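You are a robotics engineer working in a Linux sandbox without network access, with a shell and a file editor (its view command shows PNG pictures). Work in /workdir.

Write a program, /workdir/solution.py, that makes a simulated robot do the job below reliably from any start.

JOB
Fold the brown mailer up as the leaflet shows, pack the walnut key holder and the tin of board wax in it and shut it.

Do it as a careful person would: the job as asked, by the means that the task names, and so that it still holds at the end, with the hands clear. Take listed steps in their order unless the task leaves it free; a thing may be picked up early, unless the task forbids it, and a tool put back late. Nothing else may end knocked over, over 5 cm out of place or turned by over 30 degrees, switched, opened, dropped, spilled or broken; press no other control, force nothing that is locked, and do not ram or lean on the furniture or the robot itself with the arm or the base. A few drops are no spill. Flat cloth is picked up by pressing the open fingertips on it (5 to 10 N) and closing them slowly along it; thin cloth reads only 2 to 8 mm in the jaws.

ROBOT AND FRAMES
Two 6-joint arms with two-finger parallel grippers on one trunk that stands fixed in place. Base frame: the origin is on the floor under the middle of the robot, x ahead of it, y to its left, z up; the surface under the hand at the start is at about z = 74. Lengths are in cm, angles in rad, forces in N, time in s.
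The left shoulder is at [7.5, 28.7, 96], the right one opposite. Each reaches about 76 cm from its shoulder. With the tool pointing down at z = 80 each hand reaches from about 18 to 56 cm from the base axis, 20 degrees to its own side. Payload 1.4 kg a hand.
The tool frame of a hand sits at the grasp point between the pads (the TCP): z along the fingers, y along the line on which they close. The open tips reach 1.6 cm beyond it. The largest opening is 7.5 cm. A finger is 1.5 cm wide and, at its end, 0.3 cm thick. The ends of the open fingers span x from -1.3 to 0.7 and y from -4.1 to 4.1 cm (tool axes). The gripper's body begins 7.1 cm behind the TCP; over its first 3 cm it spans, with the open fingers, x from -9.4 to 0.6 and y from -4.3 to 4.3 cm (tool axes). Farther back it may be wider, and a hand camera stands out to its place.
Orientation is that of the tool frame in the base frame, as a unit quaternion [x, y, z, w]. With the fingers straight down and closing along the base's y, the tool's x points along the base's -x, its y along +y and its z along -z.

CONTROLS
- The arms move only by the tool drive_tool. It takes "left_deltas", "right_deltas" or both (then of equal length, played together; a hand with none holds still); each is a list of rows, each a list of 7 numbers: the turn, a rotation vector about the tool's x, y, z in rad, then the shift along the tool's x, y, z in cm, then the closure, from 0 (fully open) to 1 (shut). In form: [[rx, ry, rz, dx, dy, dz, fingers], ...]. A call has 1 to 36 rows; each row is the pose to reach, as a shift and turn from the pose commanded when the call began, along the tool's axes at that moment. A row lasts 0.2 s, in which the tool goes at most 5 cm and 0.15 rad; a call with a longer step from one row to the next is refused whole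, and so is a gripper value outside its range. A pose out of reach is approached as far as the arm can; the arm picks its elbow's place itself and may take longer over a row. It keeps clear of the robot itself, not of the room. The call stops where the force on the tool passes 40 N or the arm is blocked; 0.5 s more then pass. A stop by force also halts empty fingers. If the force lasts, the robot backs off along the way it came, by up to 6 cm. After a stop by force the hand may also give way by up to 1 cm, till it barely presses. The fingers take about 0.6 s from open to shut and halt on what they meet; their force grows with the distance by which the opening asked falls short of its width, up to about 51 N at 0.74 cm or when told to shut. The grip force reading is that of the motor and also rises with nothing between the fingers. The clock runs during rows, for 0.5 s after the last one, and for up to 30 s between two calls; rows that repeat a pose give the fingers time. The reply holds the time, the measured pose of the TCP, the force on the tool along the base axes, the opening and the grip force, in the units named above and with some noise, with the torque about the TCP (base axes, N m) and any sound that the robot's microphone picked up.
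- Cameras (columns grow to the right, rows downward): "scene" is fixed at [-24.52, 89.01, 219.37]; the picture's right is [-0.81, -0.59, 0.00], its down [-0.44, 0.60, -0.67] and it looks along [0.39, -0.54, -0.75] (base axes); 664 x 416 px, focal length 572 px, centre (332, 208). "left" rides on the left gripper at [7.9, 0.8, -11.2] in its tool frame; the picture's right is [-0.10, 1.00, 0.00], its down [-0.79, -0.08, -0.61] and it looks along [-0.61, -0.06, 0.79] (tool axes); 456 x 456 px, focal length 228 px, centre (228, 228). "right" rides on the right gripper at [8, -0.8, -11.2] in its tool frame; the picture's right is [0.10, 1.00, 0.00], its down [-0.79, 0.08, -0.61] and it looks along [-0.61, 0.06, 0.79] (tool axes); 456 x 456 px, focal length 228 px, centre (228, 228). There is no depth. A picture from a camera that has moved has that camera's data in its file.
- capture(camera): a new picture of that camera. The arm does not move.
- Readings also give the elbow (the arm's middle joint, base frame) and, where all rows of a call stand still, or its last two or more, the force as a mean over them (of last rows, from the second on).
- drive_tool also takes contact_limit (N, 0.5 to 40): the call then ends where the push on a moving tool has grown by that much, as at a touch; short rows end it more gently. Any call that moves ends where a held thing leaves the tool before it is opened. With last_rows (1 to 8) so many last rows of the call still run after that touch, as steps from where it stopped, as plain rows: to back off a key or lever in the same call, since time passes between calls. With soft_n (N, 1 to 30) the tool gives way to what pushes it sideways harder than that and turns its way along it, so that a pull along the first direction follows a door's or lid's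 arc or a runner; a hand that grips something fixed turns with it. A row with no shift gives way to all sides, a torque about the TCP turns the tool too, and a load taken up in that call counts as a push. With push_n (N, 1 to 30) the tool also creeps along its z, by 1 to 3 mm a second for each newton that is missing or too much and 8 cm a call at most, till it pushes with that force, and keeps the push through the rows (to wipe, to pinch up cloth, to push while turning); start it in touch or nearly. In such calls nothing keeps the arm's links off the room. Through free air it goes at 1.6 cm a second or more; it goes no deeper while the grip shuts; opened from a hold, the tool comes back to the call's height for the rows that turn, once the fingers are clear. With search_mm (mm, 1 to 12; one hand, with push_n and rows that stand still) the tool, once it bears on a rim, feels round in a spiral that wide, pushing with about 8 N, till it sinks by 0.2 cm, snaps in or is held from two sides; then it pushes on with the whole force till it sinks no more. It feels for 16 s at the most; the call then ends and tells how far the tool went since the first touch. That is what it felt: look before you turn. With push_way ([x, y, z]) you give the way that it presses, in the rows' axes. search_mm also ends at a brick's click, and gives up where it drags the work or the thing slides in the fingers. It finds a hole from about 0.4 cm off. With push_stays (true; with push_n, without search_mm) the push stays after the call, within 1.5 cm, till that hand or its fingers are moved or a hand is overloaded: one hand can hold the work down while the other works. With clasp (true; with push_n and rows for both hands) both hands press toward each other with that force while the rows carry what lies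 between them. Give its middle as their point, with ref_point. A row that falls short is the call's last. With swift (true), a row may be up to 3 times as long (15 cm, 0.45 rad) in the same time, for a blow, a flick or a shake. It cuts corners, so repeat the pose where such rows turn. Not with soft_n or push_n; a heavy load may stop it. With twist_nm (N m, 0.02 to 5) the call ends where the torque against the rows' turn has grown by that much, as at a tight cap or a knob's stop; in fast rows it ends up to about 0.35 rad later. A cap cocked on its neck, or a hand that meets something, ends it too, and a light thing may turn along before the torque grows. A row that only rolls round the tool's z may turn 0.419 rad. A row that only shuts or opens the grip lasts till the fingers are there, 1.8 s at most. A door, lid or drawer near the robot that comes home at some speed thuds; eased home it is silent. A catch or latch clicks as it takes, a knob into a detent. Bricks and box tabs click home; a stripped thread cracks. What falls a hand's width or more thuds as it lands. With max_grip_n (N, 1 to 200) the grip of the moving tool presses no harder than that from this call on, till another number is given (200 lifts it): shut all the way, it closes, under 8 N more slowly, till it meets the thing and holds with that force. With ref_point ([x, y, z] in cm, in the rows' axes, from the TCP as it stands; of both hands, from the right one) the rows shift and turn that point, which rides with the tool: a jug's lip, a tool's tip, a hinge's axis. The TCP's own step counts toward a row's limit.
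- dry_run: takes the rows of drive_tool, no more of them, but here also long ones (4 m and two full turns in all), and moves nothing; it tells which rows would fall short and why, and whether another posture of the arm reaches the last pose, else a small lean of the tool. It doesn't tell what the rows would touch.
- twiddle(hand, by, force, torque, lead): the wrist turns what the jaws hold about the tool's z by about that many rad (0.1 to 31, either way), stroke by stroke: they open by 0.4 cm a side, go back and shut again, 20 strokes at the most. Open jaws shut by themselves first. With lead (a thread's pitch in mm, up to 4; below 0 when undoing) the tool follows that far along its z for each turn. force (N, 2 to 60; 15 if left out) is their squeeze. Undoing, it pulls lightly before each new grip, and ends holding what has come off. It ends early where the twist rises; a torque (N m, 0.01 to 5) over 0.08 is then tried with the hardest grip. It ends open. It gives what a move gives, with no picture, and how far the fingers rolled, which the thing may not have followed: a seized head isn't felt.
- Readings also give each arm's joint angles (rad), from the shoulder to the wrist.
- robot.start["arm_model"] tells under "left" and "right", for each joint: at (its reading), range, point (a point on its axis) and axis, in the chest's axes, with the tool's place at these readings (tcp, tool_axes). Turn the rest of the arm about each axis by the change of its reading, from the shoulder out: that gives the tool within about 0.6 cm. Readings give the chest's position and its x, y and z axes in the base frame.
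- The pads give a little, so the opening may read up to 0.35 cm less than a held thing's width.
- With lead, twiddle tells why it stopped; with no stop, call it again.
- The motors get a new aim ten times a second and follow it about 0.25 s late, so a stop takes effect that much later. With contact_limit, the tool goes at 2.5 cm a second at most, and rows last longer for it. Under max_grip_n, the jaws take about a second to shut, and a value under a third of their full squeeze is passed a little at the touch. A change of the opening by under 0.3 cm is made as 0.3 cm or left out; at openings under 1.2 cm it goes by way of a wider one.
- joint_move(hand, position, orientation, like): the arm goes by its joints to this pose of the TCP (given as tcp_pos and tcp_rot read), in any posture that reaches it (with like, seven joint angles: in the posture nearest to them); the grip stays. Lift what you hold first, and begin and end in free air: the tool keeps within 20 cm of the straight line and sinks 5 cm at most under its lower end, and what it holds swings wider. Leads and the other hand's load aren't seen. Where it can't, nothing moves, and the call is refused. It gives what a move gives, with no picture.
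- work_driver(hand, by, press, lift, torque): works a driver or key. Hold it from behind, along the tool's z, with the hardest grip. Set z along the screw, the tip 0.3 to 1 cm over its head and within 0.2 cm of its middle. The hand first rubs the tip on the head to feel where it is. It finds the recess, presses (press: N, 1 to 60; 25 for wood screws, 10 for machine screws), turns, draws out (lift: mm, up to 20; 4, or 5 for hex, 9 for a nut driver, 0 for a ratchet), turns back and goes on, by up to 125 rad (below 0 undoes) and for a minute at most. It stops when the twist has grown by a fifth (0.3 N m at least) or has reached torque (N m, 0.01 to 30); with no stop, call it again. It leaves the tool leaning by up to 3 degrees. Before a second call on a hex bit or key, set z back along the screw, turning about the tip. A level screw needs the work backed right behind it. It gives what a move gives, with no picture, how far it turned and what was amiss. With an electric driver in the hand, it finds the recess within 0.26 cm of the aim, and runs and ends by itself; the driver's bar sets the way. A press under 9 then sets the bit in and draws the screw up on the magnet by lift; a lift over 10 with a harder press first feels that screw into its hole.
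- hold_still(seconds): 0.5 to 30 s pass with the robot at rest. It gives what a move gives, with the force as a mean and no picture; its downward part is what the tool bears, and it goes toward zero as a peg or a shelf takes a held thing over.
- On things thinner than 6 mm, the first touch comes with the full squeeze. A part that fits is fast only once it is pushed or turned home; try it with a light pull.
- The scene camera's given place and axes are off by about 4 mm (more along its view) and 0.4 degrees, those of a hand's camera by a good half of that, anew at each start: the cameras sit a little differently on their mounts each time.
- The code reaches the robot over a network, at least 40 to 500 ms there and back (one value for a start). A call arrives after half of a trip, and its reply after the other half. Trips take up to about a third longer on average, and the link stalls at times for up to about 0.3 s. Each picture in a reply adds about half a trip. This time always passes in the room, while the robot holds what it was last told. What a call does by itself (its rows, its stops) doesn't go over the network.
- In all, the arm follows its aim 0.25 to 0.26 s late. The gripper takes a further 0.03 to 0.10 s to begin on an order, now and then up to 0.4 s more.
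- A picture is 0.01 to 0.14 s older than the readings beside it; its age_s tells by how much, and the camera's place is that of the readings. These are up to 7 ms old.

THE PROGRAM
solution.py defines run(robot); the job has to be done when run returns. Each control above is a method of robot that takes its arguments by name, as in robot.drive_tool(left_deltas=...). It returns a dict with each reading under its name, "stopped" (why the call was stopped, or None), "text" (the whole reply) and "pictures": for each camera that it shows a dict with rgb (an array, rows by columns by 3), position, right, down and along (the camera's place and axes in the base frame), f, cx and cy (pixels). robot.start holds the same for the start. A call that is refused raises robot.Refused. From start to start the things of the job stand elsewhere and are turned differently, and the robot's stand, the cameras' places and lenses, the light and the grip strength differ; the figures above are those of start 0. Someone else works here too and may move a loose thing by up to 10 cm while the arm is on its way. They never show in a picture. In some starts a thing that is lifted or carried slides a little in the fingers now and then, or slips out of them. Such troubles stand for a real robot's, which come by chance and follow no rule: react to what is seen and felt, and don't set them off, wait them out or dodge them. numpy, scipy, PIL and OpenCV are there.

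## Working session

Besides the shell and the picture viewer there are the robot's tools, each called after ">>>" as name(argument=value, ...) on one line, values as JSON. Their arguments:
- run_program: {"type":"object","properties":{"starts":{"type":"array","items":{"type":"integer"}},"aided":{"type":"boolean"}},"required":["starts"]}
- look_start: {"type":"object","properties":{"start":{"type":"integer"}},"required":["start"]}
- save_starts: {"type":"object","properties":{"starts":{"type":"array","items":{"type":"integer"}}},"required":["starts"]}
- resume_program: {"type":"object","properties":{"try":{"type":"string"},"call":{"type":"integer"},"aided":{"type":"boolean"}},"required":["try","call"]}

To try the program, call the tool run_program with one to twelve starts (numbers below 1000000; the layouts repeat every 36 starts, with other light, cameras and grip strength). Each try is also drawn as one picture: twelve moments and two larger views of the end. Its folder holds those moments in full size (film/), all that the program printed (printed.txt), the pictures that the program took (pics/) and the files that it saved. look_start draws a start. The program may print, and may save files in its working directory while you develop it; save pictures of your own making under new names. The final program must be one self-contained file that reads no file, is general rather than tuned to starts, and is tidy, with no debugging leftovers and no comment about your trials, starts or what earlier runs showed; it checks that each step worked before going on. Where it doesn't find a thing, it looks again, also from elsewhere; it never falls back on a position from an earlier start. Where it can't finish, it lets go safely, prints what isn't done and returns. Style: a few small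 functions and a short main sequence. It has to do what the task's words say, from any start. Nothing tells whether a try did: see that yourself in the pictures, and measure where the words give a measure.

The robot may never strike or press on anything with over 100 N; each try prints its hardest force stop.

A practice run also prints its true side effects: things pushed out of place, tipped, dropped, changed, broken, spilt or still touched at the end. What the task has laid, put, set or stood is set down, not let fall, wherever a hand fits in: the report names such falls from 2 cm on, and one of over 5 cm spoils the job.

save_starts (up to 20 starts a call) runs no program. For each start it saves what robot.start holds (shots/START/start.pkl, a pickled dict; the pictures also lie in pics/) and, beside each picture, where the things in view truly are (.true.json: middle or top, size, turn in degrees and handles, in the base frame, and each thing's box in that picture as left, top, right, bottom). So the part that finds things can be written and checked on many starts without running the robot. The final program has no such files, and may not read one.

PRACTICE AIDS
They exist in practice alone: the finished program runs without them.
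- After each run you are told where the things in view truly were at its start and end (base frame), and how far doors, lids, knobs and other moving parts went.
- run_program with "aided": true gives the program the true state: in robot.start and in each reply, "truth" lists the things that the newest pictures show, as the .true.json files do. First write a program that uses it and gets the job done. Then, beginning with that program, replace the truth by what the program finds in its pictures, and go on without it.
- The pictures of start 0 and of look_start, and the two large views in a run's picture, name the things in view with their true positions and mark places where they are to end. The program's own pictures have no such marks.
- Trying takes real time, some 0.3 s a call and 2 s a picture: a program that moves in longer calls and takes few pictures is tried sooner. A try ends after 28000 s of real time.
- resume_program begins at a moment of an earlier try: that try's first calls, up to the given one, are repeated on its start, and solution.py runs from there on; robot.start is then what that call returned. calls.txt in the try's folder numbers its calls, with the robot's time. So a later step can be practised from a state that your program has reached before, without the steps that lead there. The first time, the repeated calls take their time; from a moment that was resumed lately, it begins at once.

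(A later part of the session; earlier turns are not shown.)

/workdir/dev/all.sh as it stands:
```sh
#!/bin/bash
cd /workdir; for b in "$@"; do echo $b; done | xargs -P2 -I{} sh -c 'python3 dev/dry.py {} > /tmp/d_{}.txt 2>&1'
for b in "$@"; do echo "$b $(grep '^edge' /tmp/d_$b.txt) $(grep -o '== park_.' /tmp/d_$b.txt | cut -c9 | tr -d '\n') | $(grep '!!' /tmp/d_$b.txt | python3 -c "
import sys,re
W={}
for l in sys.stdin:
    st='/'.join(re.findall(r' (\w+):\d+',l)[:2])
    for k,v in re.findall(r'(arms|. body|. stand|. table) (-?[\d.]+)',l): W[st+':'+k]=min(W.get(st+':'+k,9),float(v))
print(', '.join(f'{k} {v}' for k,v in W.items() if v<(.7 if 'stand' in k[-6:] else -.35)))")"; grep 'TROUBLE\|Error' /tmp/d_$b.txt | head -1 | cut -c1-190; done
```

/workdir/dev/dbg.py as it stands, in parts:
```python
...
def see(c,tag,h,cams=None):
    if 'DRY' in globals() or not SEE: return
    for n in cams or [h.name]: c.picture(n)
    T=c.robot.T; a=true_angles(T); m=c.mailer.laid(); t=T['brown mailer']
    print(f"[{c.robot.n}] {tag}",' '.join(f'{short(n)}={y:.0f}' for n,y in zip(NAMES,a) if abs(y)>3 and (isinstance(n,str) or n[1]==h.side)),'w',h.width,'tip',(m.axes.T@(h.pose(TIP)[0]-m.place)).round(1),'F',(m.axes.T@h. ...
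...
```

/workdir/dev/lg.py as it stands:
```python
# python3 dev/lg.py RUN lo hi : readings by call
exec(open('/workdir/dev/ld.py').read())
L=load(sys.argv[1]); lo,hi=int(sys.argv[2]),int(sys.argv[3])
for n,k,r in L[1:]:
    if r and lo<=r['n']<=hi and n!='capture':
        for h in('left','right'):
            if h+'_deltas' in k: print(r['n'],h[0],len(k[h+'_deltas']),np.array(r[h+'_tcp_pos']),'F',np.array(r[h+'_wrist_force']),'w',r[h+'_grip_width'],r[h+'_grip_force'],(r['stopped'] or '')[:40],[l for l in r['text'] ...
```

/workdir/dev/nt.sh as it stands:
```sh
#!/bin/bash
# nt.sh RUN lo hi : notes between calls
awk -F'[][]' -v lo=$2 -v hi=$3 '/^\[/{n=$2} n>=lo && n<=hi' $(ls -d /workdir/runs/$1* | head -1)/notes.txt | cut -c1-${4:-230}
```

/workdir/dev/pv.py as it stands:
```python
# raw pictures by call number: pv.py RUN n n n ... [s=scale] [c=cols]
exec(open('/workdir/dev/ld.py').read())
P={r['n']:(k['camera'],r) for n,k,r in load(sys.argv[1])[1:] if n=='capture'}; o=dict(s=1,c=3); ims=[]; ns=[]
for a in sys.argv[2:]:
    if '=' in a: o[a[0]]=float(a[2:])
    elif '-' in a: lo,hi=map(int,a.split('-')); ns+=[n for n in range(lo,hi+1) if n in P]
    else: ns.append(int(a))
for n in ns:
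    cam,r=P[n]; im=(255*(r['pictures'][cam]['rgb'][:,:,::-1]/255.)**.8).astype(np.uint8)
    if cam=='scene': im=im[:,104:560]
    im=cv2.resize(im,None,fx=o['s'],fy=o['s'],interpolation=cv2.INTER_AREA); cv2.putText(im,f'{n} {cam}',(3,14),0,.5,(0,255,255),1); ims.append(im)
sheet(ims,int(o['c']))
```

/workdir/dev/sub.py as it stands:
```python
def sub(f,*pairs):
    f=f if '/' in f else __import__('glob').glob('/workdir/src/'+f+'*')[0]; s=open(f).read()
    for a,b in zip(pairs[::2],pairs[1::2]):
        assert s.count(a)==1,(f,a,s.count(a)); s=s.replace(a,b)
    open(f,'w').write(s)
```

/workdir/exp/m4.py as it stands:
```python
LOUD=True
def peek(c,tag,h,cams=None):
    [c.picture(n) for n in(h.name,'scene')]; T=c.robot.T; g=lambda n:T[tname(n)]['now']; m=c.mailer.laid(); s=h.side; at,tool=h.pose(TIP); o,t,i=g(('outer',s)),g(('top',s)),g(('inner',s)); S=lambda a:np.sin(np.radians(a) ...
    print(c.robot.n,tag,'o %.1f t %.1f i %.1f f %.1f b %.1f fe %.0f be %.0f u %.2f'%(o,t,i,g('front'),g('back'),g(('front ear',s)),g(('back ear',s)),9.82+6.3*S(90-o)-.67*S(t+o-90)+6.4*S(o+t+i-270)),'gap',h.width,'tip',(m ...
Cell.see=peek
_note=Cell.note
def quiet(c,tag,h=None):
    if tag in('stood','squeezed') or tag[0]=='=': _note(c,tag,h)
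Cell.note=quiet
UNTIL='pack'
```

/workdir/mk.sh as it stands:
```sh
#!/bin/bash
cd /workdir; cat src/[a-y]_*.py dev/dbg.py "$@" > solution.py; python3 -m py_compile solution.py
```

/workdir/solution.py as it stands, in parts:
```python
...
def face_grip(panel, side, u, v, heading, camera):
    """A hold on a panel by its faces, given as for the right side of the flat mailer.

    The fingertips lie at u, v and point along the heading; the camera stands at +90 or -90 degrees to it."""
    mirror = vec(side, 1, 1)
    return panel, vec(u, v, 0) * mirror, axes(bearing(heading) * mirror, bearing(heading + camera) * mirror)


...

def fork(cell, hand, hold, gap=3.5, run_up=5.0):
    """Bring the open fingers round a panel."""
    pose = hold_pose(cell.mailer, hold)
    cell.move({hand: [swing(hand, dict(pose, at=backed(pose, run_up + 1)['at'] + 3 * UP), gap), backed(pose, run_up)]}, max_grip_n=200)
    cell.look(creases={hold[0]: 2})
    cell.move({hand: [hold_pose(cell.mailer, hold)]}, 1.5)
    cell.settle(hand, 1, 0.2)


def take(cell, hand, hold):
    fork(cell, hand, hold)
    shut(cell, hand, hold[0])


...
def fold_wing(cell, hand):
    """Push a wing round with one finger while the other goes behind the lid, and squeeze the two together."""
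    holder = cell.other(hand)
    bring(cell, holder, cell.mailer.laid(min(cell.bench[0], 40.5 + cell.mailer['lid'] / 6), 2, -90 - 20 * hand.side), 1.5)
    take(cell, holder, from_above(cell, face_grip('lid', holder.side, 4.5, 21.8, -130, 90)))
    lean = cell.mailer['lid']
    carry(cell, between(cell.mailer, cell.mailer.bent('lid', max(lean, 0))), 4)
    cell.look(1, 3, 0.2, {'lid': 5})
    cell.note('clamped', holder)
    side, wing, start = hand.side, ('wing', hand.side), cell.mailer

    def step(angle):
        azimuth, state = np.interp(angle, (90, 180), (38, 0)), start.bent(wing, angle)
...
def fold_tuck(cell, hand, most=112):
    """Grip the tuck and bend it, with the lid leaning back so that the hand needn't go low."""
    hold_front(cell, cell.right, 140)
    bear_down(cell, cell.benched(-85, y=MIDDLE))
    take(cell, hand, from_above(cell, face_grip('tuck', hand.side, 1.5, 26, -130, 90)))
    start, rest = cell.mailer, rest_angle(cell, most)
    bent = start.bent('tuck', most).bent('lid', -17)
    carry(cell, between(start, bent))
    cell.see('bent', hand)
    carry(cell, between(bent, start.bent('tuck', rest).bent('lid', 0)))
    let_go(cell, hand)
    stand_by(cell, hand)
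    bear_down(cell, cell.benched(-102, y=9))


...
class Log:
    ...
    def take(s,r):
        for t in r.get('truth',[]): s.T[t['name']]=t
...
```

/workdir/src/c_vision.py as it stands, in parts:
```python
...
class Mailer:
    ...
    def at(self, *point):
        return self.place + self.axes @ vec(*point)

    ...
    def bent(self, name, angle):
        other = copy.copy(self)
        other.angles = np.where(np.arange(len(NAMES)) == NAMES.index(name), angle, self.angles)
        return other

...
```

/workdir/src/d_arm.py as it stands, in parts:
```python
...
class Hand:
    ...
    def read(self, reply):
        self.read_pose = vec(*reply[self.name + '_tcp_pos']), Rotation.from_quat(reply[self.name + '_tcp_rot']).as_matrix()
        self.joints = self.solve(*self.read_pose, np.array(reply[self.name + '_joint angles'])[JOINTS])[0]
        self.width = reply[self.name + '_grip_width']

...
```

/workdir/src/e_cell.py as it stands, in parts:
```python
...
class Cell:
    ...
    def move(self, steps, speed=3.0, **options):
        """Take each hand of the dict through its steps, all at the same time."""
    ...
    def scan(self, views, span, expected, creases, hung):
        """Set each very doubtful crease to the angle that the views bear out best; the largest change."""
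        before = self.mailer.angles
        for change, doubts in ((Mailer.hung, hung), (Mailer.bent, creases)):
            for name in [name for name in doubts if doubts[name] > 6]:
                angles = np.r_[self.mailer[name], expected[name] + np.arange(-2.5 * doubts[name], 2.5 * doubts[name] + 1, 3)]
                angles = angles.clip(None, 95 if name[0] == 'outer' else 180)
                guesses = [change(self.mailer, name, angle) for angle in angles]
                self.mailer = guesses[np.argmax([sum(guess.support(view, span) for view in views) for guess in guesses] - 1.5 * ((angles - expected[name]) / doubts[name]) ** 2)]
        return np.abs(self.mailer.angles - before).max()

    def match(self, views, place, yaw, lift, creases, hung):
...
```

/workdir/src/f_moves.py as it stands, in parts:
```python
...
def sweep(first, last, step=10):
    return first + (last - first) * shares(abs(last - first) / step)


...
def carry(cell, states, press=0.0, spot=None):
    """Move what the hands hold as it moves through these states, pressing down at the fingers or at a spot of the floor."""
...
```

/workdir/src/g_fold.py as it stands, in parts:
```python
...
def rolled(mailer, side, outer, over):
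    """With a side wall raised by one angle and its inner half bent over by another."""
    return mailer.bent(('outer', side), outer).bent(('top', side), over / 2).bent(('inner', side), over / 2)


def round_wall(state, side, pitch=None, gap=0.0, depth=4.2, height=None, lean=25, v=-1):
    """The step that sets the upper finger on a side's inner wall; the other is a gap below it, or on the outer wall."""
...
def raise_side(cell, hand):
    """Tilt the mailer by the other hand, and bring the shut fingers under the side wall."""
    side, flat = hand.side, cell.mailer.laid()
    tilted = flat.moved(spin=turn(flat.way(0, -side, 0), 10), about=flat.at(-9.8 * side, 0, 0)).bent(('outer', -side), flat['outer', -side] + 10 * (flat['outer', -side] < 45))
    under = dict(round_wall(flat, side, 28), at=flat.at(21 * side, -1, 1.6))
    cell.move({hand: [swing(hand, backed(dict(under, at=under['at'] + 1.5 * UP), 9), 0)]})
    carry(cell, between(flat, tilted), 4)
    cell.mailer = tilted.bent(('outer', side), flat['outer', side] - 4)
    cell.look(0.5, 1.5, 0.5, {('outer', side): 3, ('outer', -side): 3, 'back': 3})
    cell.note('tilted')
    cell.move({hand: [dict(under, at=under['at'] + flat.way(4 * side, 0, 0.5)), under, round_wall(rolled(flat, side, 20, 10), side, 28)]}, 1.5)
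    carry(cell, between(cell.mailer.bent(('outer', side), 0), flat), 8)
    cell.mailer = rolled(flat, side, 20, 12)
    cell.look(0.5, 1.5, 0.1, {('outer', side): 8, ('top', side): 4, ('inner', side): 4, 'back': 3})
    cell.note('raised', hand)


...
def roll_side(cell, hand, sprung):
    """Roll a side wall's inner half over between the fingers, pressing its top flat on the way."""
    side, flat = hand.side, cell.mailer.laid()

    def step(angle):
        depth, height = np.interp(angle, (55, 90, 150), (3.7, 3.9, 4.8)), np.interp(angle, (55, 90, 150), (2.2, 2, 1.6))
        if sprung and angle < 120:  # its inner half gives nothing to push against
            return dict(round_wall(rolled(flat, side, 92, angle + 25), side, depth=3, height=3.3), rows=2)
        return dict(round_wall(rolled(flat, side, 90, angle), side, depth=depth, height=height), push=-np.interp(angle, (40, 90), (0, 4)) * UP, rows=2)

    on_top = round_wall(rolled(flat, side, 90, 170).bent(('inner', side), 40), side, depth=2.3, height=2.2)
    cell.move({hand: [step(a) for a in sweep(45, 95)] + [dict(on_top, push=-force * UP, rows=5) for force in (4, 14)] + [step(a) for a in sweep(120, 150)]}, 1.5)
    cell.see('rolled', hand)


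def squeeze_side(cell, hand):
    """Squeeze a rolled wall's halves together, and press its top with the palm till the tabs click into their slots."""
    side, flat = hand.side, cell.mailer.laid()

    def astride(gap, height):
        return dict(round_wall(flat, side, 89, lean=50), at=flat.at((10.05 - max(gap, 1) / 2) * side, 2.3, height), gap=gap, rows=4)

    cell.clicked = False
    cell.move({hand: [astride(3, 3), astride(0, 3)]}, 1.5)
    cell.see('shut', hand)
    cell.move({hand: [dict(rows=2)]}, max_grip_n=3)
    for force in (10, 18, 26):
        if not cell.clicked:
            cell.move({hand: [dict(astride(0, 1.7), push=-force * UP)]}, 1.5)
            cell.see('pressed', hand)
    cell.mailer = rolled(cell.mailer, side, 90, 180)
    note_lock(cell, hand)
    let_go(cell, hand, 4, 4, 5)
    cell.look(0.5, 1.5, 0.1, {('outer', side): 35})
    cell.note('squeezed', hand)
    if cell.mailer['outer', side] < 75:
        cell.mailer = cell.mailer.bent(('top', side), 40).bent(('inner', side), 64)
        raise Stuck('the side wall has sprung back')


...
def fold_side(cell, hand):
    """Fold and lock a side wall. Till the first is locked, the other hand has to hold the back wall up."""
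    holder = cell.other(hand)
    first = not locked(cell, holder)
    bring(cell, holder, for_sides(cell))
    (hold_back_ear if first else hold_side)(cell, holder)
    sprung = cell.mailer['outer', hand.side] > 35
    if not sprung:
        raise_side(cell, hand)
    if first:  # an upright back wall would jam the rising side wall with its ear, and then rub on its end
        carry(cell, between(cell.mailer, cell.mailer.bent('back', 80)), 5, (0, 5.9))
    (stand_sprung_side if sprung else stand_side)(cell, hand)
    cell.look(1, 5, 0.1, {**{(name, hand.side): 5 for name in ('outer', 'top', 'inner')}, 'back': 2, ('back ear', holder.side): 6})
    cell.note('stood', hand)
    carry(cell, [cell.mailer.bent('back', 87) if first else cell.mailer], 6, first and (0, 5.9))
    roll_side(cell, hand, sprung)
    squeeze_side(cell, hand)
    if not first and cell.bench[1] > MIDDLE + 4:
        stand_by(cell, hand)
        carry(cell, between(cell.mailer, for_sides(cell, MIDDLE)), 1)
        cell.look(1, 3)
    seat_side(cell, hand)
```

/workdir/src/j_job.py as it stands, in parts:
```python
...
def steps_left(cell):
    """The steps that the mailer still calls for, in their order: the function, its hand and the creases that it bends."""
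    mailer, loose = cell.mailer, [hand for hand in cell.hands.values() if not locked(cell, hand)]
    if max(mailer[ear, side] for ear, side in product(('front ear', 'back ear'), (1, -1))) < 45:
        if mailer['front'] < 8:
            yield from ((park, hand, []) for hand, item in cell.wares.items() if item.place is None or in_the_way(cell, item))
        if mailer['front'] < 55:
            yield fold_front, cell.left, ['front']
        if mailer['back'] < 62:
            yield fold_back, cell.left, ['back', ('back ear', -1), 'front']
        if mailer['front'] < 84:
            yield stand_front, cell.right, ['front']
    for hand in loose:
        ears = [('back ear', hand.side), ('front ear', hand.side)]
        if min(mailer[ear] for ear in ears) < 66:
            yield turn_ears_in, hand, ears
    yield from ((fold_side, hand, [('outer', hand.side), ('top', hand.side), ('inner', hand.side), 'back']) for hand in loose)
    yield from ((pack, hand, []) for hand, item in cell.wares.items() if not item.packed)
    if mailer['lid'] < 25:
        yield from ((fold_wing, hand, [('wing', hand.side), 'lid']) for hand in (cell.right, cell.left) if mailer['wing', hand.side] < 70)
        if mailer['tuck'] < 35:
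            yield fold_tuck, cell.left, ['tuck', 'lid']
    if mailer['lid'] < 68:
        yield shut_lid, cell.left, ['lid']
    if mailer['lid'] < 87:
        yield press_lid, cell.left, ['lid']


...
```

```bash
cd /workdir && cat dev/rs.py; python3 - <<'E'
exec(open('dev/sub.py').read())
sub('g_', """    def astride(gap, height):
        return dict(round_wall(flat, side, 89, lean=50), at=flat.at((10.05 - max(gap, 1) / 2) * side, 2.3, height), gap=gap, rows=4)

    cell.clicked = False
    cell.move({hand: [astride(3, 3), astride(0, 3)]}, 1.5)
""", """    def astride(gap, height, rows=4):
        return dict(round_wall(flat, side, 89, lean=50), at=flat.at((10.05 - max(gap, 1) / 2) * side, 2.3, height), gap=gap, rows=rows)

    cell.clicked = False
    cell.move({hand: [astride(3.3, 2.6)]}, 1.5)
    cell.see('open', hand)
    cell.move({hand: [astride(3.3, 2.9, 2), astride(2.3, 3.2, 1), astride(1.6, 3.5, 1), astride(0, 4.3, 3)]}, 1.5)  # rising, so as to lift the tabs off the floor
""")
E
./mk.sh exp/m4.py; grep "==" runs/109_start17/notes.txt | cut -c1-40; python3 dev/rs.py 109_start17 turn_ears_in_r
```

```text
# append a checkpoint to solution.py: rs.py RUN NAME
import sys,glob,pickle,zlib,base64
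d=sorted(glob.glob(f'/workdir/runs/{sys.argv[1]}*'))[0]; n,s=pickle.load(open(d+'/ck.pkl','rb'))[sys.argv[2]]
open('/workdir/solution.py','a').write(f'\nRESUME={base64.b85encode(zlib.compress(pickle.dumps((sys.argv[2],n,s))))!r}\n'); print('resume',d.split('/')[-1],'call',n)
[16] == survey: [38.6 -5.7  0.2] -56 t0 
[32] == park_l: [38.4 -5.8  0.1] -56 t0 
[104] == fold_front_l: [43.   6.4  0.2] 
[147] == fold_back_l: [40.2  7.9  0.1] -
[163] == stand_front_r: [40.1  8.   0.1]
[191] == turn_ears_in_l: [40.6  8.2  0.2
[224] == turn_ears_in_r: [41.6  8.   0.2
[266] == fold_side_l: [40.8  6.6  0. ] -
[313] == fold_side_l: [41.5  7.2  0.2] -
[352] == fold_side_r: [41.4  9.   0.1] -
[384] == fold_side_r: [41.7  8.9  0.1] -
[417] == pack_l: [41.7  8.8  0.1] -89 t0
[438] == pack_r: [41.8  8.7  0.1] -89 t0
[471] == fold_wing_r: [39.2  3.   0.1] -
[505] == fold_wing_l: [38.4  1.9  0.1] -
[537] == fold_tuck_l: [39.8  8.4  0.1] -
[566] == shut_lid_l: [38.4  8.6  0.1] -1
resume 109_start17 call 224
```

>>> resume_program(try="109_start17", call=224, aided=true)

```text
start 17: the program ran to its end; ended at 579 s after 112 calls; force stops 0; side effects: none; picture: runs/110_start17/film.png
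truly, at the start (base frame, cm): brown mailer middle [38.8, -5.7, 74.1], turned -56.0 degrees; walnut key holder middle [27.9, 38.8, 74.9], turned -165.0 degrees; brown mailer inside top [39.1, -5.5, 74.3], turned -56.0 degrees; tin of board wax middle [30.9, -29.1, 74.9], turned 140.0 degrees; brown mailer right front ear middle [38.1, -20.8, 74.1], turned to -0.0 degrees (shut 90.0, open 0.0); brown mailer front wall middle [31.3, -10.7, 74.1], turned to 0.0 degrees (shut 90.0, open 0.0); brown mailer right outer wall middle [46.0, -16.6, 74.1], turned to -0.0 degrees (shut 90.0, open 0.0); brown mailer right wall top middle [47.9, -19.5, 74.1], turned to 0.0 degrees (shut 90.0, open 0.0); brown mailer right inner wall middle [49.8, -22.3, 74.1], turned to 0.0 degrees (shut 90.0, open 0.0); brown mailer left inner wall middle [27.8, 10.8, 74.1], turned to 0.0 degrees (shut 90.0, open 0.0); brown mailer left wall top middle [29.7, 8.0, 74.1], turned to 0.0 degrees (shut 90.0, open 0.0); brown mailer left outer wall middle [31.6, 5.1, 74.1], turned to -0.0 degrees (shut 90.0, open 0.0); brown mailer right back ear middle [53.0, -10.9, 74.1], turned to 0.0 degrees (shut 90.0, open 0.0); brown mailer left back ear middle [39.5, 9.3, 74.1], turned to 0.0 degrees (shut 90.0, open 0.0); brown mailer left front ear middle [24.7, -0.6, 74.1], turned to -0.0 degrees (shut 90.0, open 0.0); brown mailer back wall middle [46.4, -0.7, 74.1], turned to -0.0 degrees (shut 90.0, open 0.0)
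truly, at the end (base frame, cm): brown mailer middle [41.4, 8.5, 74.1], turned -91.0 degrees; walnut key holder middle [28.8, 48.0, 74.9], turned -180.0 degrees; brown mailer inside top [41.8, 8.5, 74.3], turned -91.0 degrees; tin of board wax middle [30.9, -29.1, 74.9], turned 140.0 degrees; brown mailer right lid wing middle [47.4, -2.6, 86.3], turned to 0.4 degrees (shut 90.0, open 0.0); brown mailer left lid wing middle [47.8, 19.5, 86.3], turned to -1.3 degrees (shut 90.0, open 0.0); brown mailer right wall top middle [41.2, -1.0, 80.4], turned to 92.9 degrees (shut 90.0, open 0.0); brown mailer left wall top middle [41.5, 18.0, 80.4], turned to 92.7 degrees (shut 90.0, open 0.0); brown mailer tuck flap middle [47.8, 8.4, 94.7], turned to 0.0 degrees (shut 90.0, open 0.0); brown mailer right outer wall middle [41.2, -1.3, 77.3], turned to 89.6 degrees (shut 90.0, open 0.0); brown mailer left outer wall middle [41.5, 18.4, 77.3], turned to 89.6 degrees (shut 90.0, open 0.0); brown mailer right inner wall middle [41.2, -0.6, 77.3], turned to 86.4 degrees (shut 90.0, open 0.0); brown mailer left inner wall middle [41.5, 17.7, 77.3], turned to 86.7 degrees (shut 90.0, open 0.0); brown mailer lid middle [47.6, 8.4, 86.2], turned to -0.9 degrees (shut 90.0, open 0.0); brown mailer front wall middle [35.4, 8.6, 77.3], turned to 89.1 degrees (shut 90.0, open 0.0); brown mailer back wall middle [47.3, 8.4, 77.3], turned to 88.9 degrees (shut 90.0, open 0.0)
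truly, parts that move: brown mailer right front ear turns from 90 (shut) to 0 (open) degrees: -0 at the start, -75 to 165 on the way, 89.5 at the end; brown mailer front wall turns from 90 (shut) to 0 (open) degrees: 0 at the start, 0 to 160.3 on the way, 89.1 at the end; brown mailer right outer wall turns from 90 (shut) to 0 (open) degrees: -0 at the start, -0 to 90.4 on the way, 89.6 at the end; brown mailer right wall top turns from 90 (shut) to 0 (open) degrees: 0 at the start, 0 to 98.3 on the way, 92.9 at the end; brown mailer right inner wall turns from 90 (shut) to 0 (open) degrees: 0 at the start, 0 to 110.5 on the way, 86.4 at the end; brown mailer left inner wall turns from 90 (shut) to 0 (open) degrees: 0 at the start, 0 to 110 on the way, 86.7 at the end; brown mailer left wall top turns from 90 (shut) to 0 (open) degrees: 0 at the start, 0 to 98 on the way, 92.7 at the end; brown mailer left outer wall turns from 90 (shut) to 0 (open) degrees: -0 at the start, -0.1 to 90.3 on the way, 89.6 at the end
[249] stood: [40.9  7.1  0.4] -80 t1 true [41.2  7.1  0.3] -80 t1 q[325  36] back=80/80 Rbe=90/100 Lbe=82/85 Lo=76/73 | tip [-13.6   3.1   5.1] F [ 4.  2. -1.] w 7.28
253 rolled o 89.1 t 97.9 i 63.1 f 86.3 b 86.5 fe 89 be 89 u 7.08 gap 3.4 tip [-7.6 -1.2  1.9]
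256 open o 88.8 t 96.5 i 56.5 f 86.3 b 86.5 fe 89 be 89 u 6.26 gap 3.4 tip [-7.7  2.2  2.7]
259 shut o 89.9 t 70.0 i 110.0 f 86.3 b 86.6 fe 90 be 89 u 9.19 gap 0.92 tip [-9.9  2.   3.4]
   SOUND 261 heard: click, click
263 pressed o 89.6 t 87.8 i 92.6 f 88.0 b 86.2 fe 90 be 89 u 9.19 gap 1.02 tip [-9.6  1.9  1.6]
[266] squeezed: [40.4  7.3  0.4] -77 t0 true [40.5  7.2  0.2] -77 t1 q[98 19]  | tip [-9.7 -0.3  8.9] F [-1. -4.  5.] w 4.05
[275] == fold_side_l: [40.9  7.7  0.1] -79 t1 true [41.3  7.9  0.2] -79 t0 q[389  13] Rbe=89/86
[310] stood: [41.3  8.1  0.2] -91 t1 true [41.6  8.4  0.2] -90 t0 q[112  23] Rfe=83/89 Ro=82/84 | tip [12.4 -1.   5.5] F [-2.  1. -0.] w 7.28
314 rolled o 89.0 t 98.3 i 59.1 f 88.8 b 87.9 fe 90 be 89 u 6.70 gap 3.4 tip [ 8.  -1.8  1.4]
317 open o 88.8 t 97.8 i 52.6 f 88.8 b 87.9 fe 89 be 89 u 6.01 gap 3.4 tip [7.8 1.9 2.6]
320 shut o 90.0 t 69.5 i 110.5 f 88.8 b 87.9 fe 90 be 90 u 9.19 gap 0.88 tip [9.4 1.7 3.2]
   SOUND 322 heard: click, click
324 pressed o 89.8 t 83.7 i 96.6 f 88.9 b 88.1 fe 90 be 90 u 9.19 gap 0.99 tip [9.1 1.5 1.7]
[327] squeezed: [41.1  8.4  0.2] -91 t1 true [41.4  8.4  0.2] -91 t0 q[154  16] Rt=90/84 | tip [ 9.8 -1.2  8.9] F [ 1. -3.  4.] w 3.98
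[336] == fold_side_r: [40.9  8.6  0.1] -90 t0 true [41.4  8.5  0.1] -91 t0 q[386   7]
```

```bash
cd /workdir && python3 - <<'E'
exec(open('dev/sub.py').read())
sub('g_', "depth, height = np.interp(angle, (55, 90, 150), (3.7, 3.9, 4.8)), np.interp(angle, (55, 90, 150), (2.2, 2, 1.6))",
 "depth, height = np.interp(angle, (55, 90, 150), (4.6, 3.9, 4.8)), np.interp(angle, (25, 55, 90, 150), (4.2, 3.4, 2, 1.6))",
 "[step(a) for a in sweep(45, 95)] + [dict(on_top", "[step(a) for a in sweep(45 if sprung else 15, 95)] + [dict(on_top",
 "        cell.mailer = cell.mailer.bent(('top', side), 40).bent(('inner', side), 64)\n", "        cell.mailer = rolled(cell.mailer, side, 50, 90)\n",
 "    sprung = cell.mailer['outer', hand.side] > 35\n", "    sprung = cell.mailer['outer', hand.side] > 35 and cell.mailer['inner', hand.side] > 25\n",
 "    cell.mailer = rolled(flat, side, 20, 12)\n", "    cell.mailer = rolled(flat, side, max(flat['outer', side], 20), 12)\n",
 "    carry(cell, [cell.mailer.bent('back', 87) if first else cell.mailer], 6, first and (0, 5.9))", "    carry(cell, [cell.mailer.bent('back', 87) if first else cell.mailer], 6 + 4 * first, first and (0, 5.9))")
sub('e_', """                guesses = [change(self.mailer, name, angle) for angle in angles]
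""", """                guesses = [change(self.mailer, name, angle) for angle in angles]
                if name[0] == 'inner':  # the two creases along a wall's top bend alike
                    guesses = [guess.bent(('top', name[1]), guess[name]) for guess in guesses]
""")
sub('j_', "[('outer', hand.side), ('top', hand.side), ('inner', hand.side), 'back']", "[('outer', hand.side), ('inner', hand.side), 'back']")
E
dev/all.sh 9 5; ./mk.sh exp/m4.py; python3 dev/rs.py 109_start9 turn_ears_in_r; dev/nt.sh 109_start43 312 470 210; python3 dev/lg.py 109_start43 316 328 | cut -c1-150
```

```text
9   | 
5   | 
resume 109_start9 call 232
[318] == fold_side_r: [41.8  8.8  0.2] -86 t1 true [42.5  8.8  0.1] -86 t0 q[432   4] 
   seen key holder [34.7 48. ] 180 [([35.0, 48.4, 74.9], 1.0)]
[327] TROUBLE the key holder is not in the left hand ['pack:1486', 'convey:1439']
[333] == pack_l: [41.8  8.7  0.1] -86 t1 true [42.5  8.8  0.1] -86 t0 q[423   5] 
   seen key holder [34.7 45.8] 178 [([35.1, 46.1, 74.9], -3.0)]
[356] == pack_l: [42.   8.7  0.1] -86 t1 true [42.7  8.8  0.1] -86 t0 q[433   3] 
   seen tin [ 40.7 -32.5] 90 [([41.7, -32.4, 74.9], 149.0)]
[378] == pack_r: [42.   8.5  0.1] -87 t1 true [42.7  8.8  0.1] -86 t0 q[414   3] 
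[403] clamped: [40.1  2.2  0.2] -109 t1 true [40.8  2.4  0.1] -108 t0 q[292  18]  | tip [-4.5  5.8 15.7] F [ 0.  0. -5.] w 0.21
[413] == fold_wing_r: [40.1  2.3  0.2] -108 t1 true [40.9  2.4  0.1] -108 t0 q[432   2] Rw=96/96
[434] TROUBLE the right hand missed the lid ['fold_wing:1504', 'take:903', 'shut:881']
[438] == fold_wing_l: [37.7  2.5  0.1] -75 t0 true [38.4  2.5  0.1] -75 t0 q[370   3] Rw=94/96
[462] clamped: [39.   2.1  0.4] -69 t1 true [39.7  2.1  0.2] -69 t0 q[287  19] Rw=95/96 | tip [ 4.6  5.1 15.2] F [ 0.  0. -4.] w 0.21
319 l 20 [35.46 48.29 81.85] F [-1.   0.   0.2] w 7.47 0.0  []
321 l 5 [35.1  48.26 78.54] F [0.1 0.3 1.4] w 7.47 0.1  []
322 l 3 [34.89 48.39 78.31] F [ 0.3 -0.3  0.8] w 7.47 0.1  []
323 l 6 [34.89 48.46 75.83] F [0.5 0.2 0.4] w 7.47 0.0  []
324 l 8 [34.83 48.34 75.71] F [ 1.  -0.2  2.3] w 4.16 21.1  []
325 l 4 [34.65 48.25 77.39] F [ 0.  -0.4 -1.5] w 4.16 21.1  []
326 l 8 [35.56 38.56 78.21] F [ 0.4  0.3 -0.2] w 0.38 0.0 stopped in row 4 (left hand): the held t []
327 l 5 [36.96 30.95 79.18] F [ 0.2  0.4 -1. ] w 0.0 33.8  []
327 r 5 [ 36.78  -9.88 100.66] F [ 1.1 -0.6 -0.9] w 7.5 0.0  []
328 l 11 [35.82 31.86 85.87] F [-0.2  0.  -1.1] w 0.0 33.1  []
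```

>>> resume_program(try="109_start9", call=232, aided=true)

```text
start 9: the program ran to its end; ended at 686 s after 145 calls; force stops 0; side effects: none; picture: runs/111_start9/film.png
truly, at the start (base frame, cm): brown mailer middle [44.8, 1.3, 74.1], turned -76.0 degrees; walnut key holder middle [42.8, 35.0, 74.9], turned 156.0 degrees; brown mailer inside top [45.2, 1.4, 74.3], turned -76.0 degrees; tin of board wax middle [42.3, -29.7, 74.9], turned 151.0 degrees; brown mailer left front ear middle [33.3, 10.9, 74.1], turned to -0.0 degrees (shut 90.0, open 0.0); brown mailer right front ear middle [39.1, -12.6, 74.1], turned to -0.0 degrees (shut 90.0, open 0.0); brown mailer left outer wall middle [41.7, 13.9, 74.1], turned to -0.0 degrees (shut 90.0, open 0.0); brown mailer left wall top middle [40.9, 17.3, 74.1], turned to 0.0 degrees (shut 90.0, open 0.0); brown mailer left inner wall middle [40.1, 20.6, 74.1], turned to 0.0 degrees (shut 90.0, open 0.0); brown mailer front wall middle [36.1, -0.9, 74.1], turned to 0.0 degrees (shut 90.0, open 0.0); brown mailer right outer wall middle [48.0, -11.3, 74.1], turned to -0.0 degrees (shut 90.0, open 0.0); brown mailer right wall top middle [48.8, -14.7, 74.1], turned to 0.0 degrees (shut 90.0, open 0.0); brown mailer left back ear middle [50.6, 15.2, 74.1], turned to 0.0 degrees (shut 90.0, open 0.0); brown mailer right inner wall middle [49.6, -18.1, 74.1], turned to 0.0 degrees (shut 90.0, open 0.0); brown mailer back wall middle [53.6, 3.5, 74.1], turned to -0.0 degrees (shut 90.0, open 0.0); brown mailer right back ear middle [56.4, -8.3, 74.1], turned to 0.0 degrees (shut 90.0, open 0.0)
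truly, at the end (base frame, cm): brown mailer middle [42.2, 7.7, 74.1], turned -87.0 degrees; walnut key holder middle [38.1, 47.8, 74.9], turned -180.0 degrees; brown mailer inside top [42.6, 7.7, 74.3], turned -87.0 degrees; tin of board wax middle [42.3, -29.7, 74.9], turned 151.0 degrees; brown mailer left lid wing middle [47.9, 19.0, 86.3], turned to -1.2 degrees (shut 90.0, open 0.0); brown mailer right lid wing middle [48.9, -3.0, 86.3], turned to 0.1 degrees (shut 90.0, open 0.0); brown mailer left wall top middle [41.8, 17.2, 80.4], turned to 92.2 degrees (shut 90.0, open 0.0); brown mailer right wall top middle [42.7, -1.8, 80.4], turned to 92.9 degrees (shut 90.0, open 0.0); brown mailer tuck flap middle [48.6, 8.0, 94.7], turned to 0.1 degrees (shut 90.0, open 0.0); brown mailer right front ear middle [39.4, -2.0, 77.2], turned to 89.5 degrees (shut 90.0, open 0.0); brown mailer left outer wall middle [41.8, 17.6, 77.3], turned to 89.6 degrees (shut 90.0, open 0.0); brown mailer right outer wall middle [42.7, -2.1, 77.3], turned to 89.6 degrees (shut 90.0, open 0.0); brown mailer left inner wall middle [41.8, 16.8, 77.3], turned to 87.1 degrees (shut 90.0, open 0.0); brown mailer right inner wall middle [42.7, -1.4, 77.3], turned to 86.4 degrees (shut 90.0, open 0.0); brown mailer lid middle [48.4, 8.0, 86.2], turned to -0.3 degrees (shut 90.0, open 0.0); brown mailer front wall middle [36.3, 7.4, 77.3], turned to 89.0 degrees (shut 90.0, open 0.0)
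truly, parts that move: brown mailer left front ear turns from 90 (shut) to 0 (open) degrees: -0 at the start, -71.4 to 163.1 on the way, 89.5 at the end; brown mailer right front ear turns from 90 (shut) to 0 (open) degrees: -0 at the start, -71.4 to 157.6 on the way, 89.5 at the end; brown mailer left outer wall turns from 90 (shut) to 0 (open) degrees: -0 at the start, -0 to 90.3 on the way, 89.6 at the end; brown mailer left wall top turns from 90 (shut) to 0 (open) degrees: 0 at the start, 0 to 97.8 on the way, 92.2 at the end; brown mailer left inner wall turns from 90 (shut) to 0 (open) degrees: 0 at the start, 0 to 107 on the way, 87.1 at the end; brown mailer front wall turns from 90 (shut) to 0 (open) degrees: 0 at the start, 0 to 159.2 on the way, 89 at the end; brown mailer right outer wall turns from 90 (shut) to 0 (open) degrees: -0 at the start, -0 to 90.4 on the way, 89.6 at the end; brown mailer right wall top turns from 90 (shut) to 0 (open) degrees: 0 at the start, 0 to 98.2 on the way, 92.9 at the end
[256] stood: [40.1  6.5  0.4] -80 t1 true [40.5  6.1  0.3] -80 t1 q[277  19] back=80/81 Rfe=82/82 Rbe=90/97 Lbe=75/87 Lo=78/77 | tip [-13.2   2.4   5.3] F [ 3.  2. -0.] w 7.28
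[259] TROUBLE stopped in row 17 (right hand): the arm was blocked; the commanded pose is now the measured one ['fold_side:1374', 'roll_side:1306', 'move:656']
[267] == fold_side_l: [39.5  5.8  0.2] -76 t0 true [40.   5.5  0.1] -76 t0 q[396  22] back=81/81 Rfe=82/82 Lbe=75/80 Lo=51/50 Lt=44/56 Li=44/30
[297] stood: [41.8  8.3  0.2] -89 t1 true [42.2  7.8  0.2] -89 t0 q[154   4] back=79/78 Rfe=82/82 Lbe=75/85 Lo=78/75 Li=52/30 | tip [-9.  -1.   6.6] F [ 3.  1. -1.] w 7.48
301 rolled o 88.8 t 95.2 i 58.1 f 88.4 b 85.3 fe 89 be 89 u 6.29 gap 3.5 tip [-8.4 -2.1  1.4]
304 open o 88.9 t 96.9 i 58.2 f 88.4 b 85.8 fe 89 be 89 u 6.47 gap 3.2 tip [-8.4  1.2  1.6]
307 shut o 89.9 t 73.2 i 107.0 f 87.8 b 88.5 fe 90 be 90 u 9.20 gap 0.88 tip [-9.8  0.7  2.3]
   SOUND 309 heard: click, click
311 pressed o 89.8 t 89.5 i 90.9 f 88.0 b 85.3 fe 90 be 90 u 9.19 gap 0.99 tip [-9.7  0.6  1.2]
[315] squeezed: [41.3  8.3  0.5] -88 t1 true [41.8  8.   0.3] -88 t2 q[358  19] Rfe=84/82 | tip [-9.8 -1.8  8.6] F [-1. -4.  5.] w 3.98
[324] == fold_side_l: [42.6  9.2  0.2] -95 t0 true [43.1  9.1  0.1] -95 t0 q[449  11] Rfe=84/82 Rbe=89/82
[346] stood: [42.   8.3  0.2] -89 t1 true [42.5  8.1  0.2] -88 t0 q[105  30] Ro=82/84 | tip [12.3 -1.3  5.4] F [-3.  1. -0.] w 7.28
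353 rolled o 89.0 t 98.2 i 61.0 f 88.3 b 87.9 fe 90 be 89 u 6.89 gap 3.47 tip [ 8.6 -2.1  0.8]
356 open o 89.1 t 98.1 i 56.5 f 88.3 b 87.9 fe 90 be 90 u 6.42 gap 3.2 tip [8.3 1.4 1.9]
359 shut o 89.8 t 75.1 i 105.1 f 88.1 b 87.9 fe 90 be 90 u 9.20 gap 0.85 tip [9.6 1.4 2.5]
   SOUND 361 heard: click, click
363 pressed o 89.7 t 84.4 i 96.0 f 88.3 b 88.2 fe 90 be 90 u 9.20 gap 0.95 tip [9.4 1.2 1.5]
[366] squeezed: [41.9  8.1  0.2] -88 t1 true [42.3  7.9  0.2] -88 t0 q[181  11]  | tip [ 9.7 -1.7  8.8] F [ 0. -1.  3.] w 4.05
[377] == fold_side_r: [41.7  8.   0.2] -87 t0 true [42.2  7.7  0.1] -87 t0 q[405  15]
```

```bash
cd /workdir && python3 dev/lg.py 109_start43 424 436 | cut -c1-150; python3 dev/pv.py 109_start43 426-438 s=.7 c=4
```

```text
426 r 11 [38.19 -8.44 85.29] F [-0.4  0.4 -0.8] w 3.46 0.1  []
427 r 8 [ 34.04 -16.19 100.28] F [2.4 0.5 1.8] w 7.46 0.0  []
428 r 16 [52.42 -1.76 96.89] F [-8.9 -2.4 -4.6] w 3.46 0.0  []
432 r 6 [47.97  0.85 92.88] F [6.9 1.8 1.8] w 3.46 0.1  []
433 r 3 [47.31  0.68 92.79] F [5.1 1.3 1. ] w 3.46 0.0  []
434 r 6 [47.26  0.69 92.72] F [ 1.9  0.6 -0.3] w 0.0 41.1  []
435 r 11 [50.35 -2.69 97.73] F [3.8 2.5 0.4] w 0.0 42.0  []
436 l 14 [33.84 21.85 99.09] F [ 1.8 -0.6  0.1] w 7.5 0.1  []
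436 r 14 [ 34.17 -15.71 100.54] F [1.9 0.5 0.9] w 7.5 0.0  []
```

View /workdir/view/a.png

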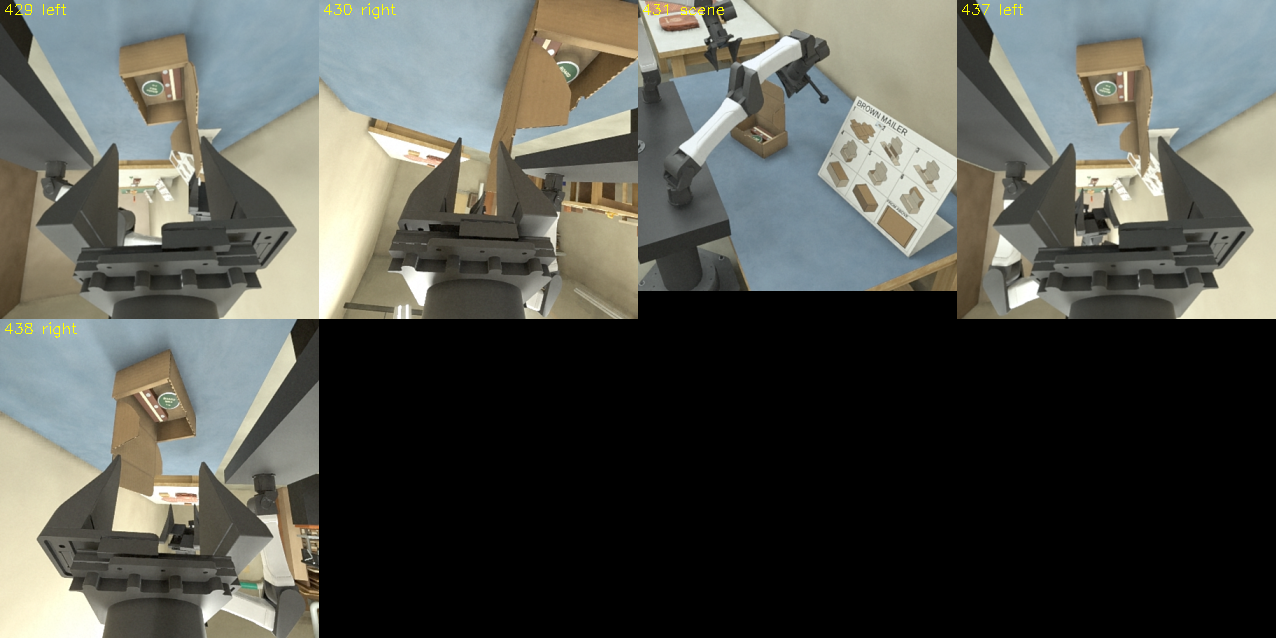

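```bash
cd /workdir && python3 - <<'E'
exec(open('dev/sub.py').read())
sub('g_', "6 + 4 * first, first and (0, 5.9))", "6, first and (0, 5.9))")
sub('f_', """def take(cell, hand, hold):
    fork(cell, hand, hold)
""", """def take(cell, hand, hold, gap=3.5):
    fork(cell, hand, hold, gap)
""", "def fork(cell, hand, hold, gap=3.5, run_up=5.0):", "def fork(cell, hand, hold, gap, run_up=5.0):")
sub('i_', "face_grip('lid', holder.side, 4.5, 21.8, -130, 90)))", "face_grip('lid', holder.side, 4.5, 21.8, -130, 90)), 5.5)",
 "face_grip('tuck', hand.side, 1.5, 26, -130, 90)))", "face_grip('tuck', hand.side, 1.5, 26, -130, 90)), 5)")
E
./mk.sh exp/m4.py; echo "UNTIL='fold_side_r'" >> solution.py; python3 dev/rs.py 109_start9 turn_ears_in_r
```

```text
resume 109_start9 call 232
```

>>> resume_program(try="109_start9", call=232, aided=true)

```text
start 9: the program ran to its end; ended at 531 s after 53 calls; force stops 0; side effects: none; picture: runs/112_start9/film.png
truly, at the start (base frame, cm): brown mailer middle [44.8, 1.3, 74.1], turned -76.0 degrees; walnut key holder middle [42.8, 35.0, 74.9], turned 156.0 degrees; brown mailer inside top [45.2, 1.4, 74.3], turned -76.0 degrees; tin of board wax middle [42.3, -29.7, 74.9], turned 151.0 degrees; brown mailer left front ear middle [33.3, 10.9, 74.1], turned to -0.0 degrees (shut 90.0, open 0.0); brown mailer right front ear middle [39.1, -12.6, 74.1], turned to -0.0 degrees (shut 90.0, open 0.0); brown mailer left outer wall middle [41.7, 13.9, 74.1], turned to -0.0 degrees (shut 90.0, open 0.0); brown mailer left wall top middle [40.9, 17.3, 74.1], turned to 0.0 degrees (shut 90.0, open 0.0); brown mailer left inner wall middle [40.1, 20.6, 74.1], turned to 0.0 degrees (shut 90.0, open 0.0); brown mailer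 front wall middle [36.1, -0.9, 74.1], turned to 0.0 degrees (shut 90.0, open 0.0); brown mailer right outer wall middle [48.0, -11.3, 74.1], turned to -0.0 degrees (shut 90.0, open 0.0); brown mailer right wall top middle [48.8, -14.7, 74.1], turned to 0.0 degrees (shut 90.0, open 0.0); brown mailer left back ear middle [50.6, 15.2, 74.1], turned to 0.0 degrees (shut 90.0, open 0.0); brown mailer right inner wall middle [49.6, -18.1, 74.1], turned to 0.0 degrees (shut 90.0, open 0.0); brown mailer back wall middle [53.6, 3.5, 74.1], turned to -0.0 degrees (shut 90.0, open 0.0); brown mailer right back ear middle [56.4, -8.3, 74.1], turned to 0.0 degrees (shut 90.0, open 0.0)
truly, at the end (base frame, cm): brown mailer middle [40.0, 6.1, 74.1], turned -79.0 degrees; walnut key holder middle [38.1, 47.8, 74.9], turned -180.0 degrees; brown mailer inside top [40.3, 6.2, 74.3], turned -79.0 degrees; tin of board wax middle [42.3, -29.7, 74.9], turned 151.0 degrees; brown mailer left lid wing middle [44.2, 18.3, 86.2], turned to -1.3 degrees (shut 90.0, open 0.0); brown mailer left wall top middle [38.1, 15.5, 80.4], turned to 93.0 degrees (shut 90.0, open 0.0); brown mailer right lid wing middle [48.6, -3.4, 86.2], turned to 0.1 degrees (shut 90.0, open 0.0); brown mailer tuck flap middle [46.9, 7.6, 94.7], turned to 0.1 degrees (shut 90.0, open 0.0); brown mailer left outer wall middle [38.0, 15.8, 77.3], turned to 89.6 degrees (shut 90.0, open 0.0); brown mailer right front ear middle [38.6, -4.2, 77.3], turned to 82.2 degrees (shut 90.0, open 0.0); brown mailer left inner wall middle [38.1, 15.1, 77.3], turned to 86.3 degrees (shut 90.0, open 0.0); brown mailer lid middle [46.4, 7.4, 86.2], turned to -0.9 degrees (shut 90.0, open 0.0); brown mailer right back ear middle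 [45.2, -2.5, 77.3], turned to 89.6 degrees (shut 90.0, open 0.0); brown mailer right wall top middle [43.2, -10.0, 74.2], turned to 0.0 degrees (shut 90.0, open 0.0); brown mailer right inner wall middle [43.9, -13.4, 74.3], turned to -0.0 degrees (shut 90.0, open 0.0); brown mailer right outer wall middle [42.5, -6.6, 74.2], turned to 0.7 degrees (shut 90.0, open 0.0)
truly, parts that move: brown mailer left front ear turns from 90 (shut) to 0 (open) degrees: -0 at the start, -0 to 90 on the way, 89.5 at the end; brown mailer right front ear turns from 90 (shut) to 0 (open) degrees: -0 at the start, -0 to 82.4 on the way, 82.2 at the end; brown mailer left outer wall turns from 90 (shut) to 0 (open) degrees: -0 at the start, -0 to 90.4 on the way, 89.6 at the end; brown mailer left wall top turns from 90 (shut) to 0 (open) degrees: 0 at the start, 0 to 98 on the way, 93 at the end; brown mailer left inner wall turns from 90 (shut) to 0 (open) degrees: 0 at the start, 0 to 89.8 on the way, 86.3 at the end; brown mailer front wall turns from 90 (shut) to 0 (open) degrees: 0 at the start, 0 to 88.1 on the way, 88.1 at the end; brown mailer right outer wall turns from 90 (shut) to 0 (open) degrees: -0 at the start, -0 to 9 on the way, 0.7 at the end; brown mailer right wall top turns from 90 (shut) to 0 (open) degrees: 0 at the start, 0 to 0 on the way, 0 at the end
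[256] stood: [40.3  6.3  0.3] -81 t1 true [40.8  5.9  0.2] -81 t1 q[279  23] back=81/81 Rfe=81/82 Rbe=90/98 Lbe=73/76 Lo=78/77 | tip [-13.3   2.6   5.4] F [ 2.  0. -1.] w 7.28
261 rolled o 89.1 t 98.0 i 63.0 f 87.2 b 87.0 fe 89 be 76 u 7.08 gap 3.47 tip [-8.7 -2.   0.7]
264 open o 88.8 t 96.0 i 63.0 f 87.2 b 87.0 fe 89 be 76 u 6.87 gap 3.47 tip [-8.4  1.8  1.7]
267 shut o 89.9 t 71.0 i 63.0 f 87.1 b 87.2 fe 90 be 76 u 4.59 gap 0.88 tip [-10.1   1.4   2.5]
   SOUND 269 heard: click, click
271 pressed o 89.7 t 90.4 i 63.0 f 88.0 b 86.5 fe 90 be 76 u 6.29 gap 0.99 tip [-10.    1.3   1.3]
[274] squeezed: [39.6  6.5  0.2] -79 t1 true [40.   6.1  0.2] -78 t0 q[140   5] Rfe=81/82 | tip [-10.2  -0.9   8.3] F [ 0. -2.  4.] w 3.98
[285] == fold_side_l: [39.5  6.5  0.2] -79 t1 true [40.   6.1  0.1] -79 t0 q[457   7] Rfe=81/82
```

```bash
cd /workdir && ./mk.sh exp/g1.py && cp -r src src_bak_112 && dev/all.sh 14 25
```

```text
14 edge 17 bench [40. 14.] l | 
25 edge 22 bench [40.  8.] r | 
```

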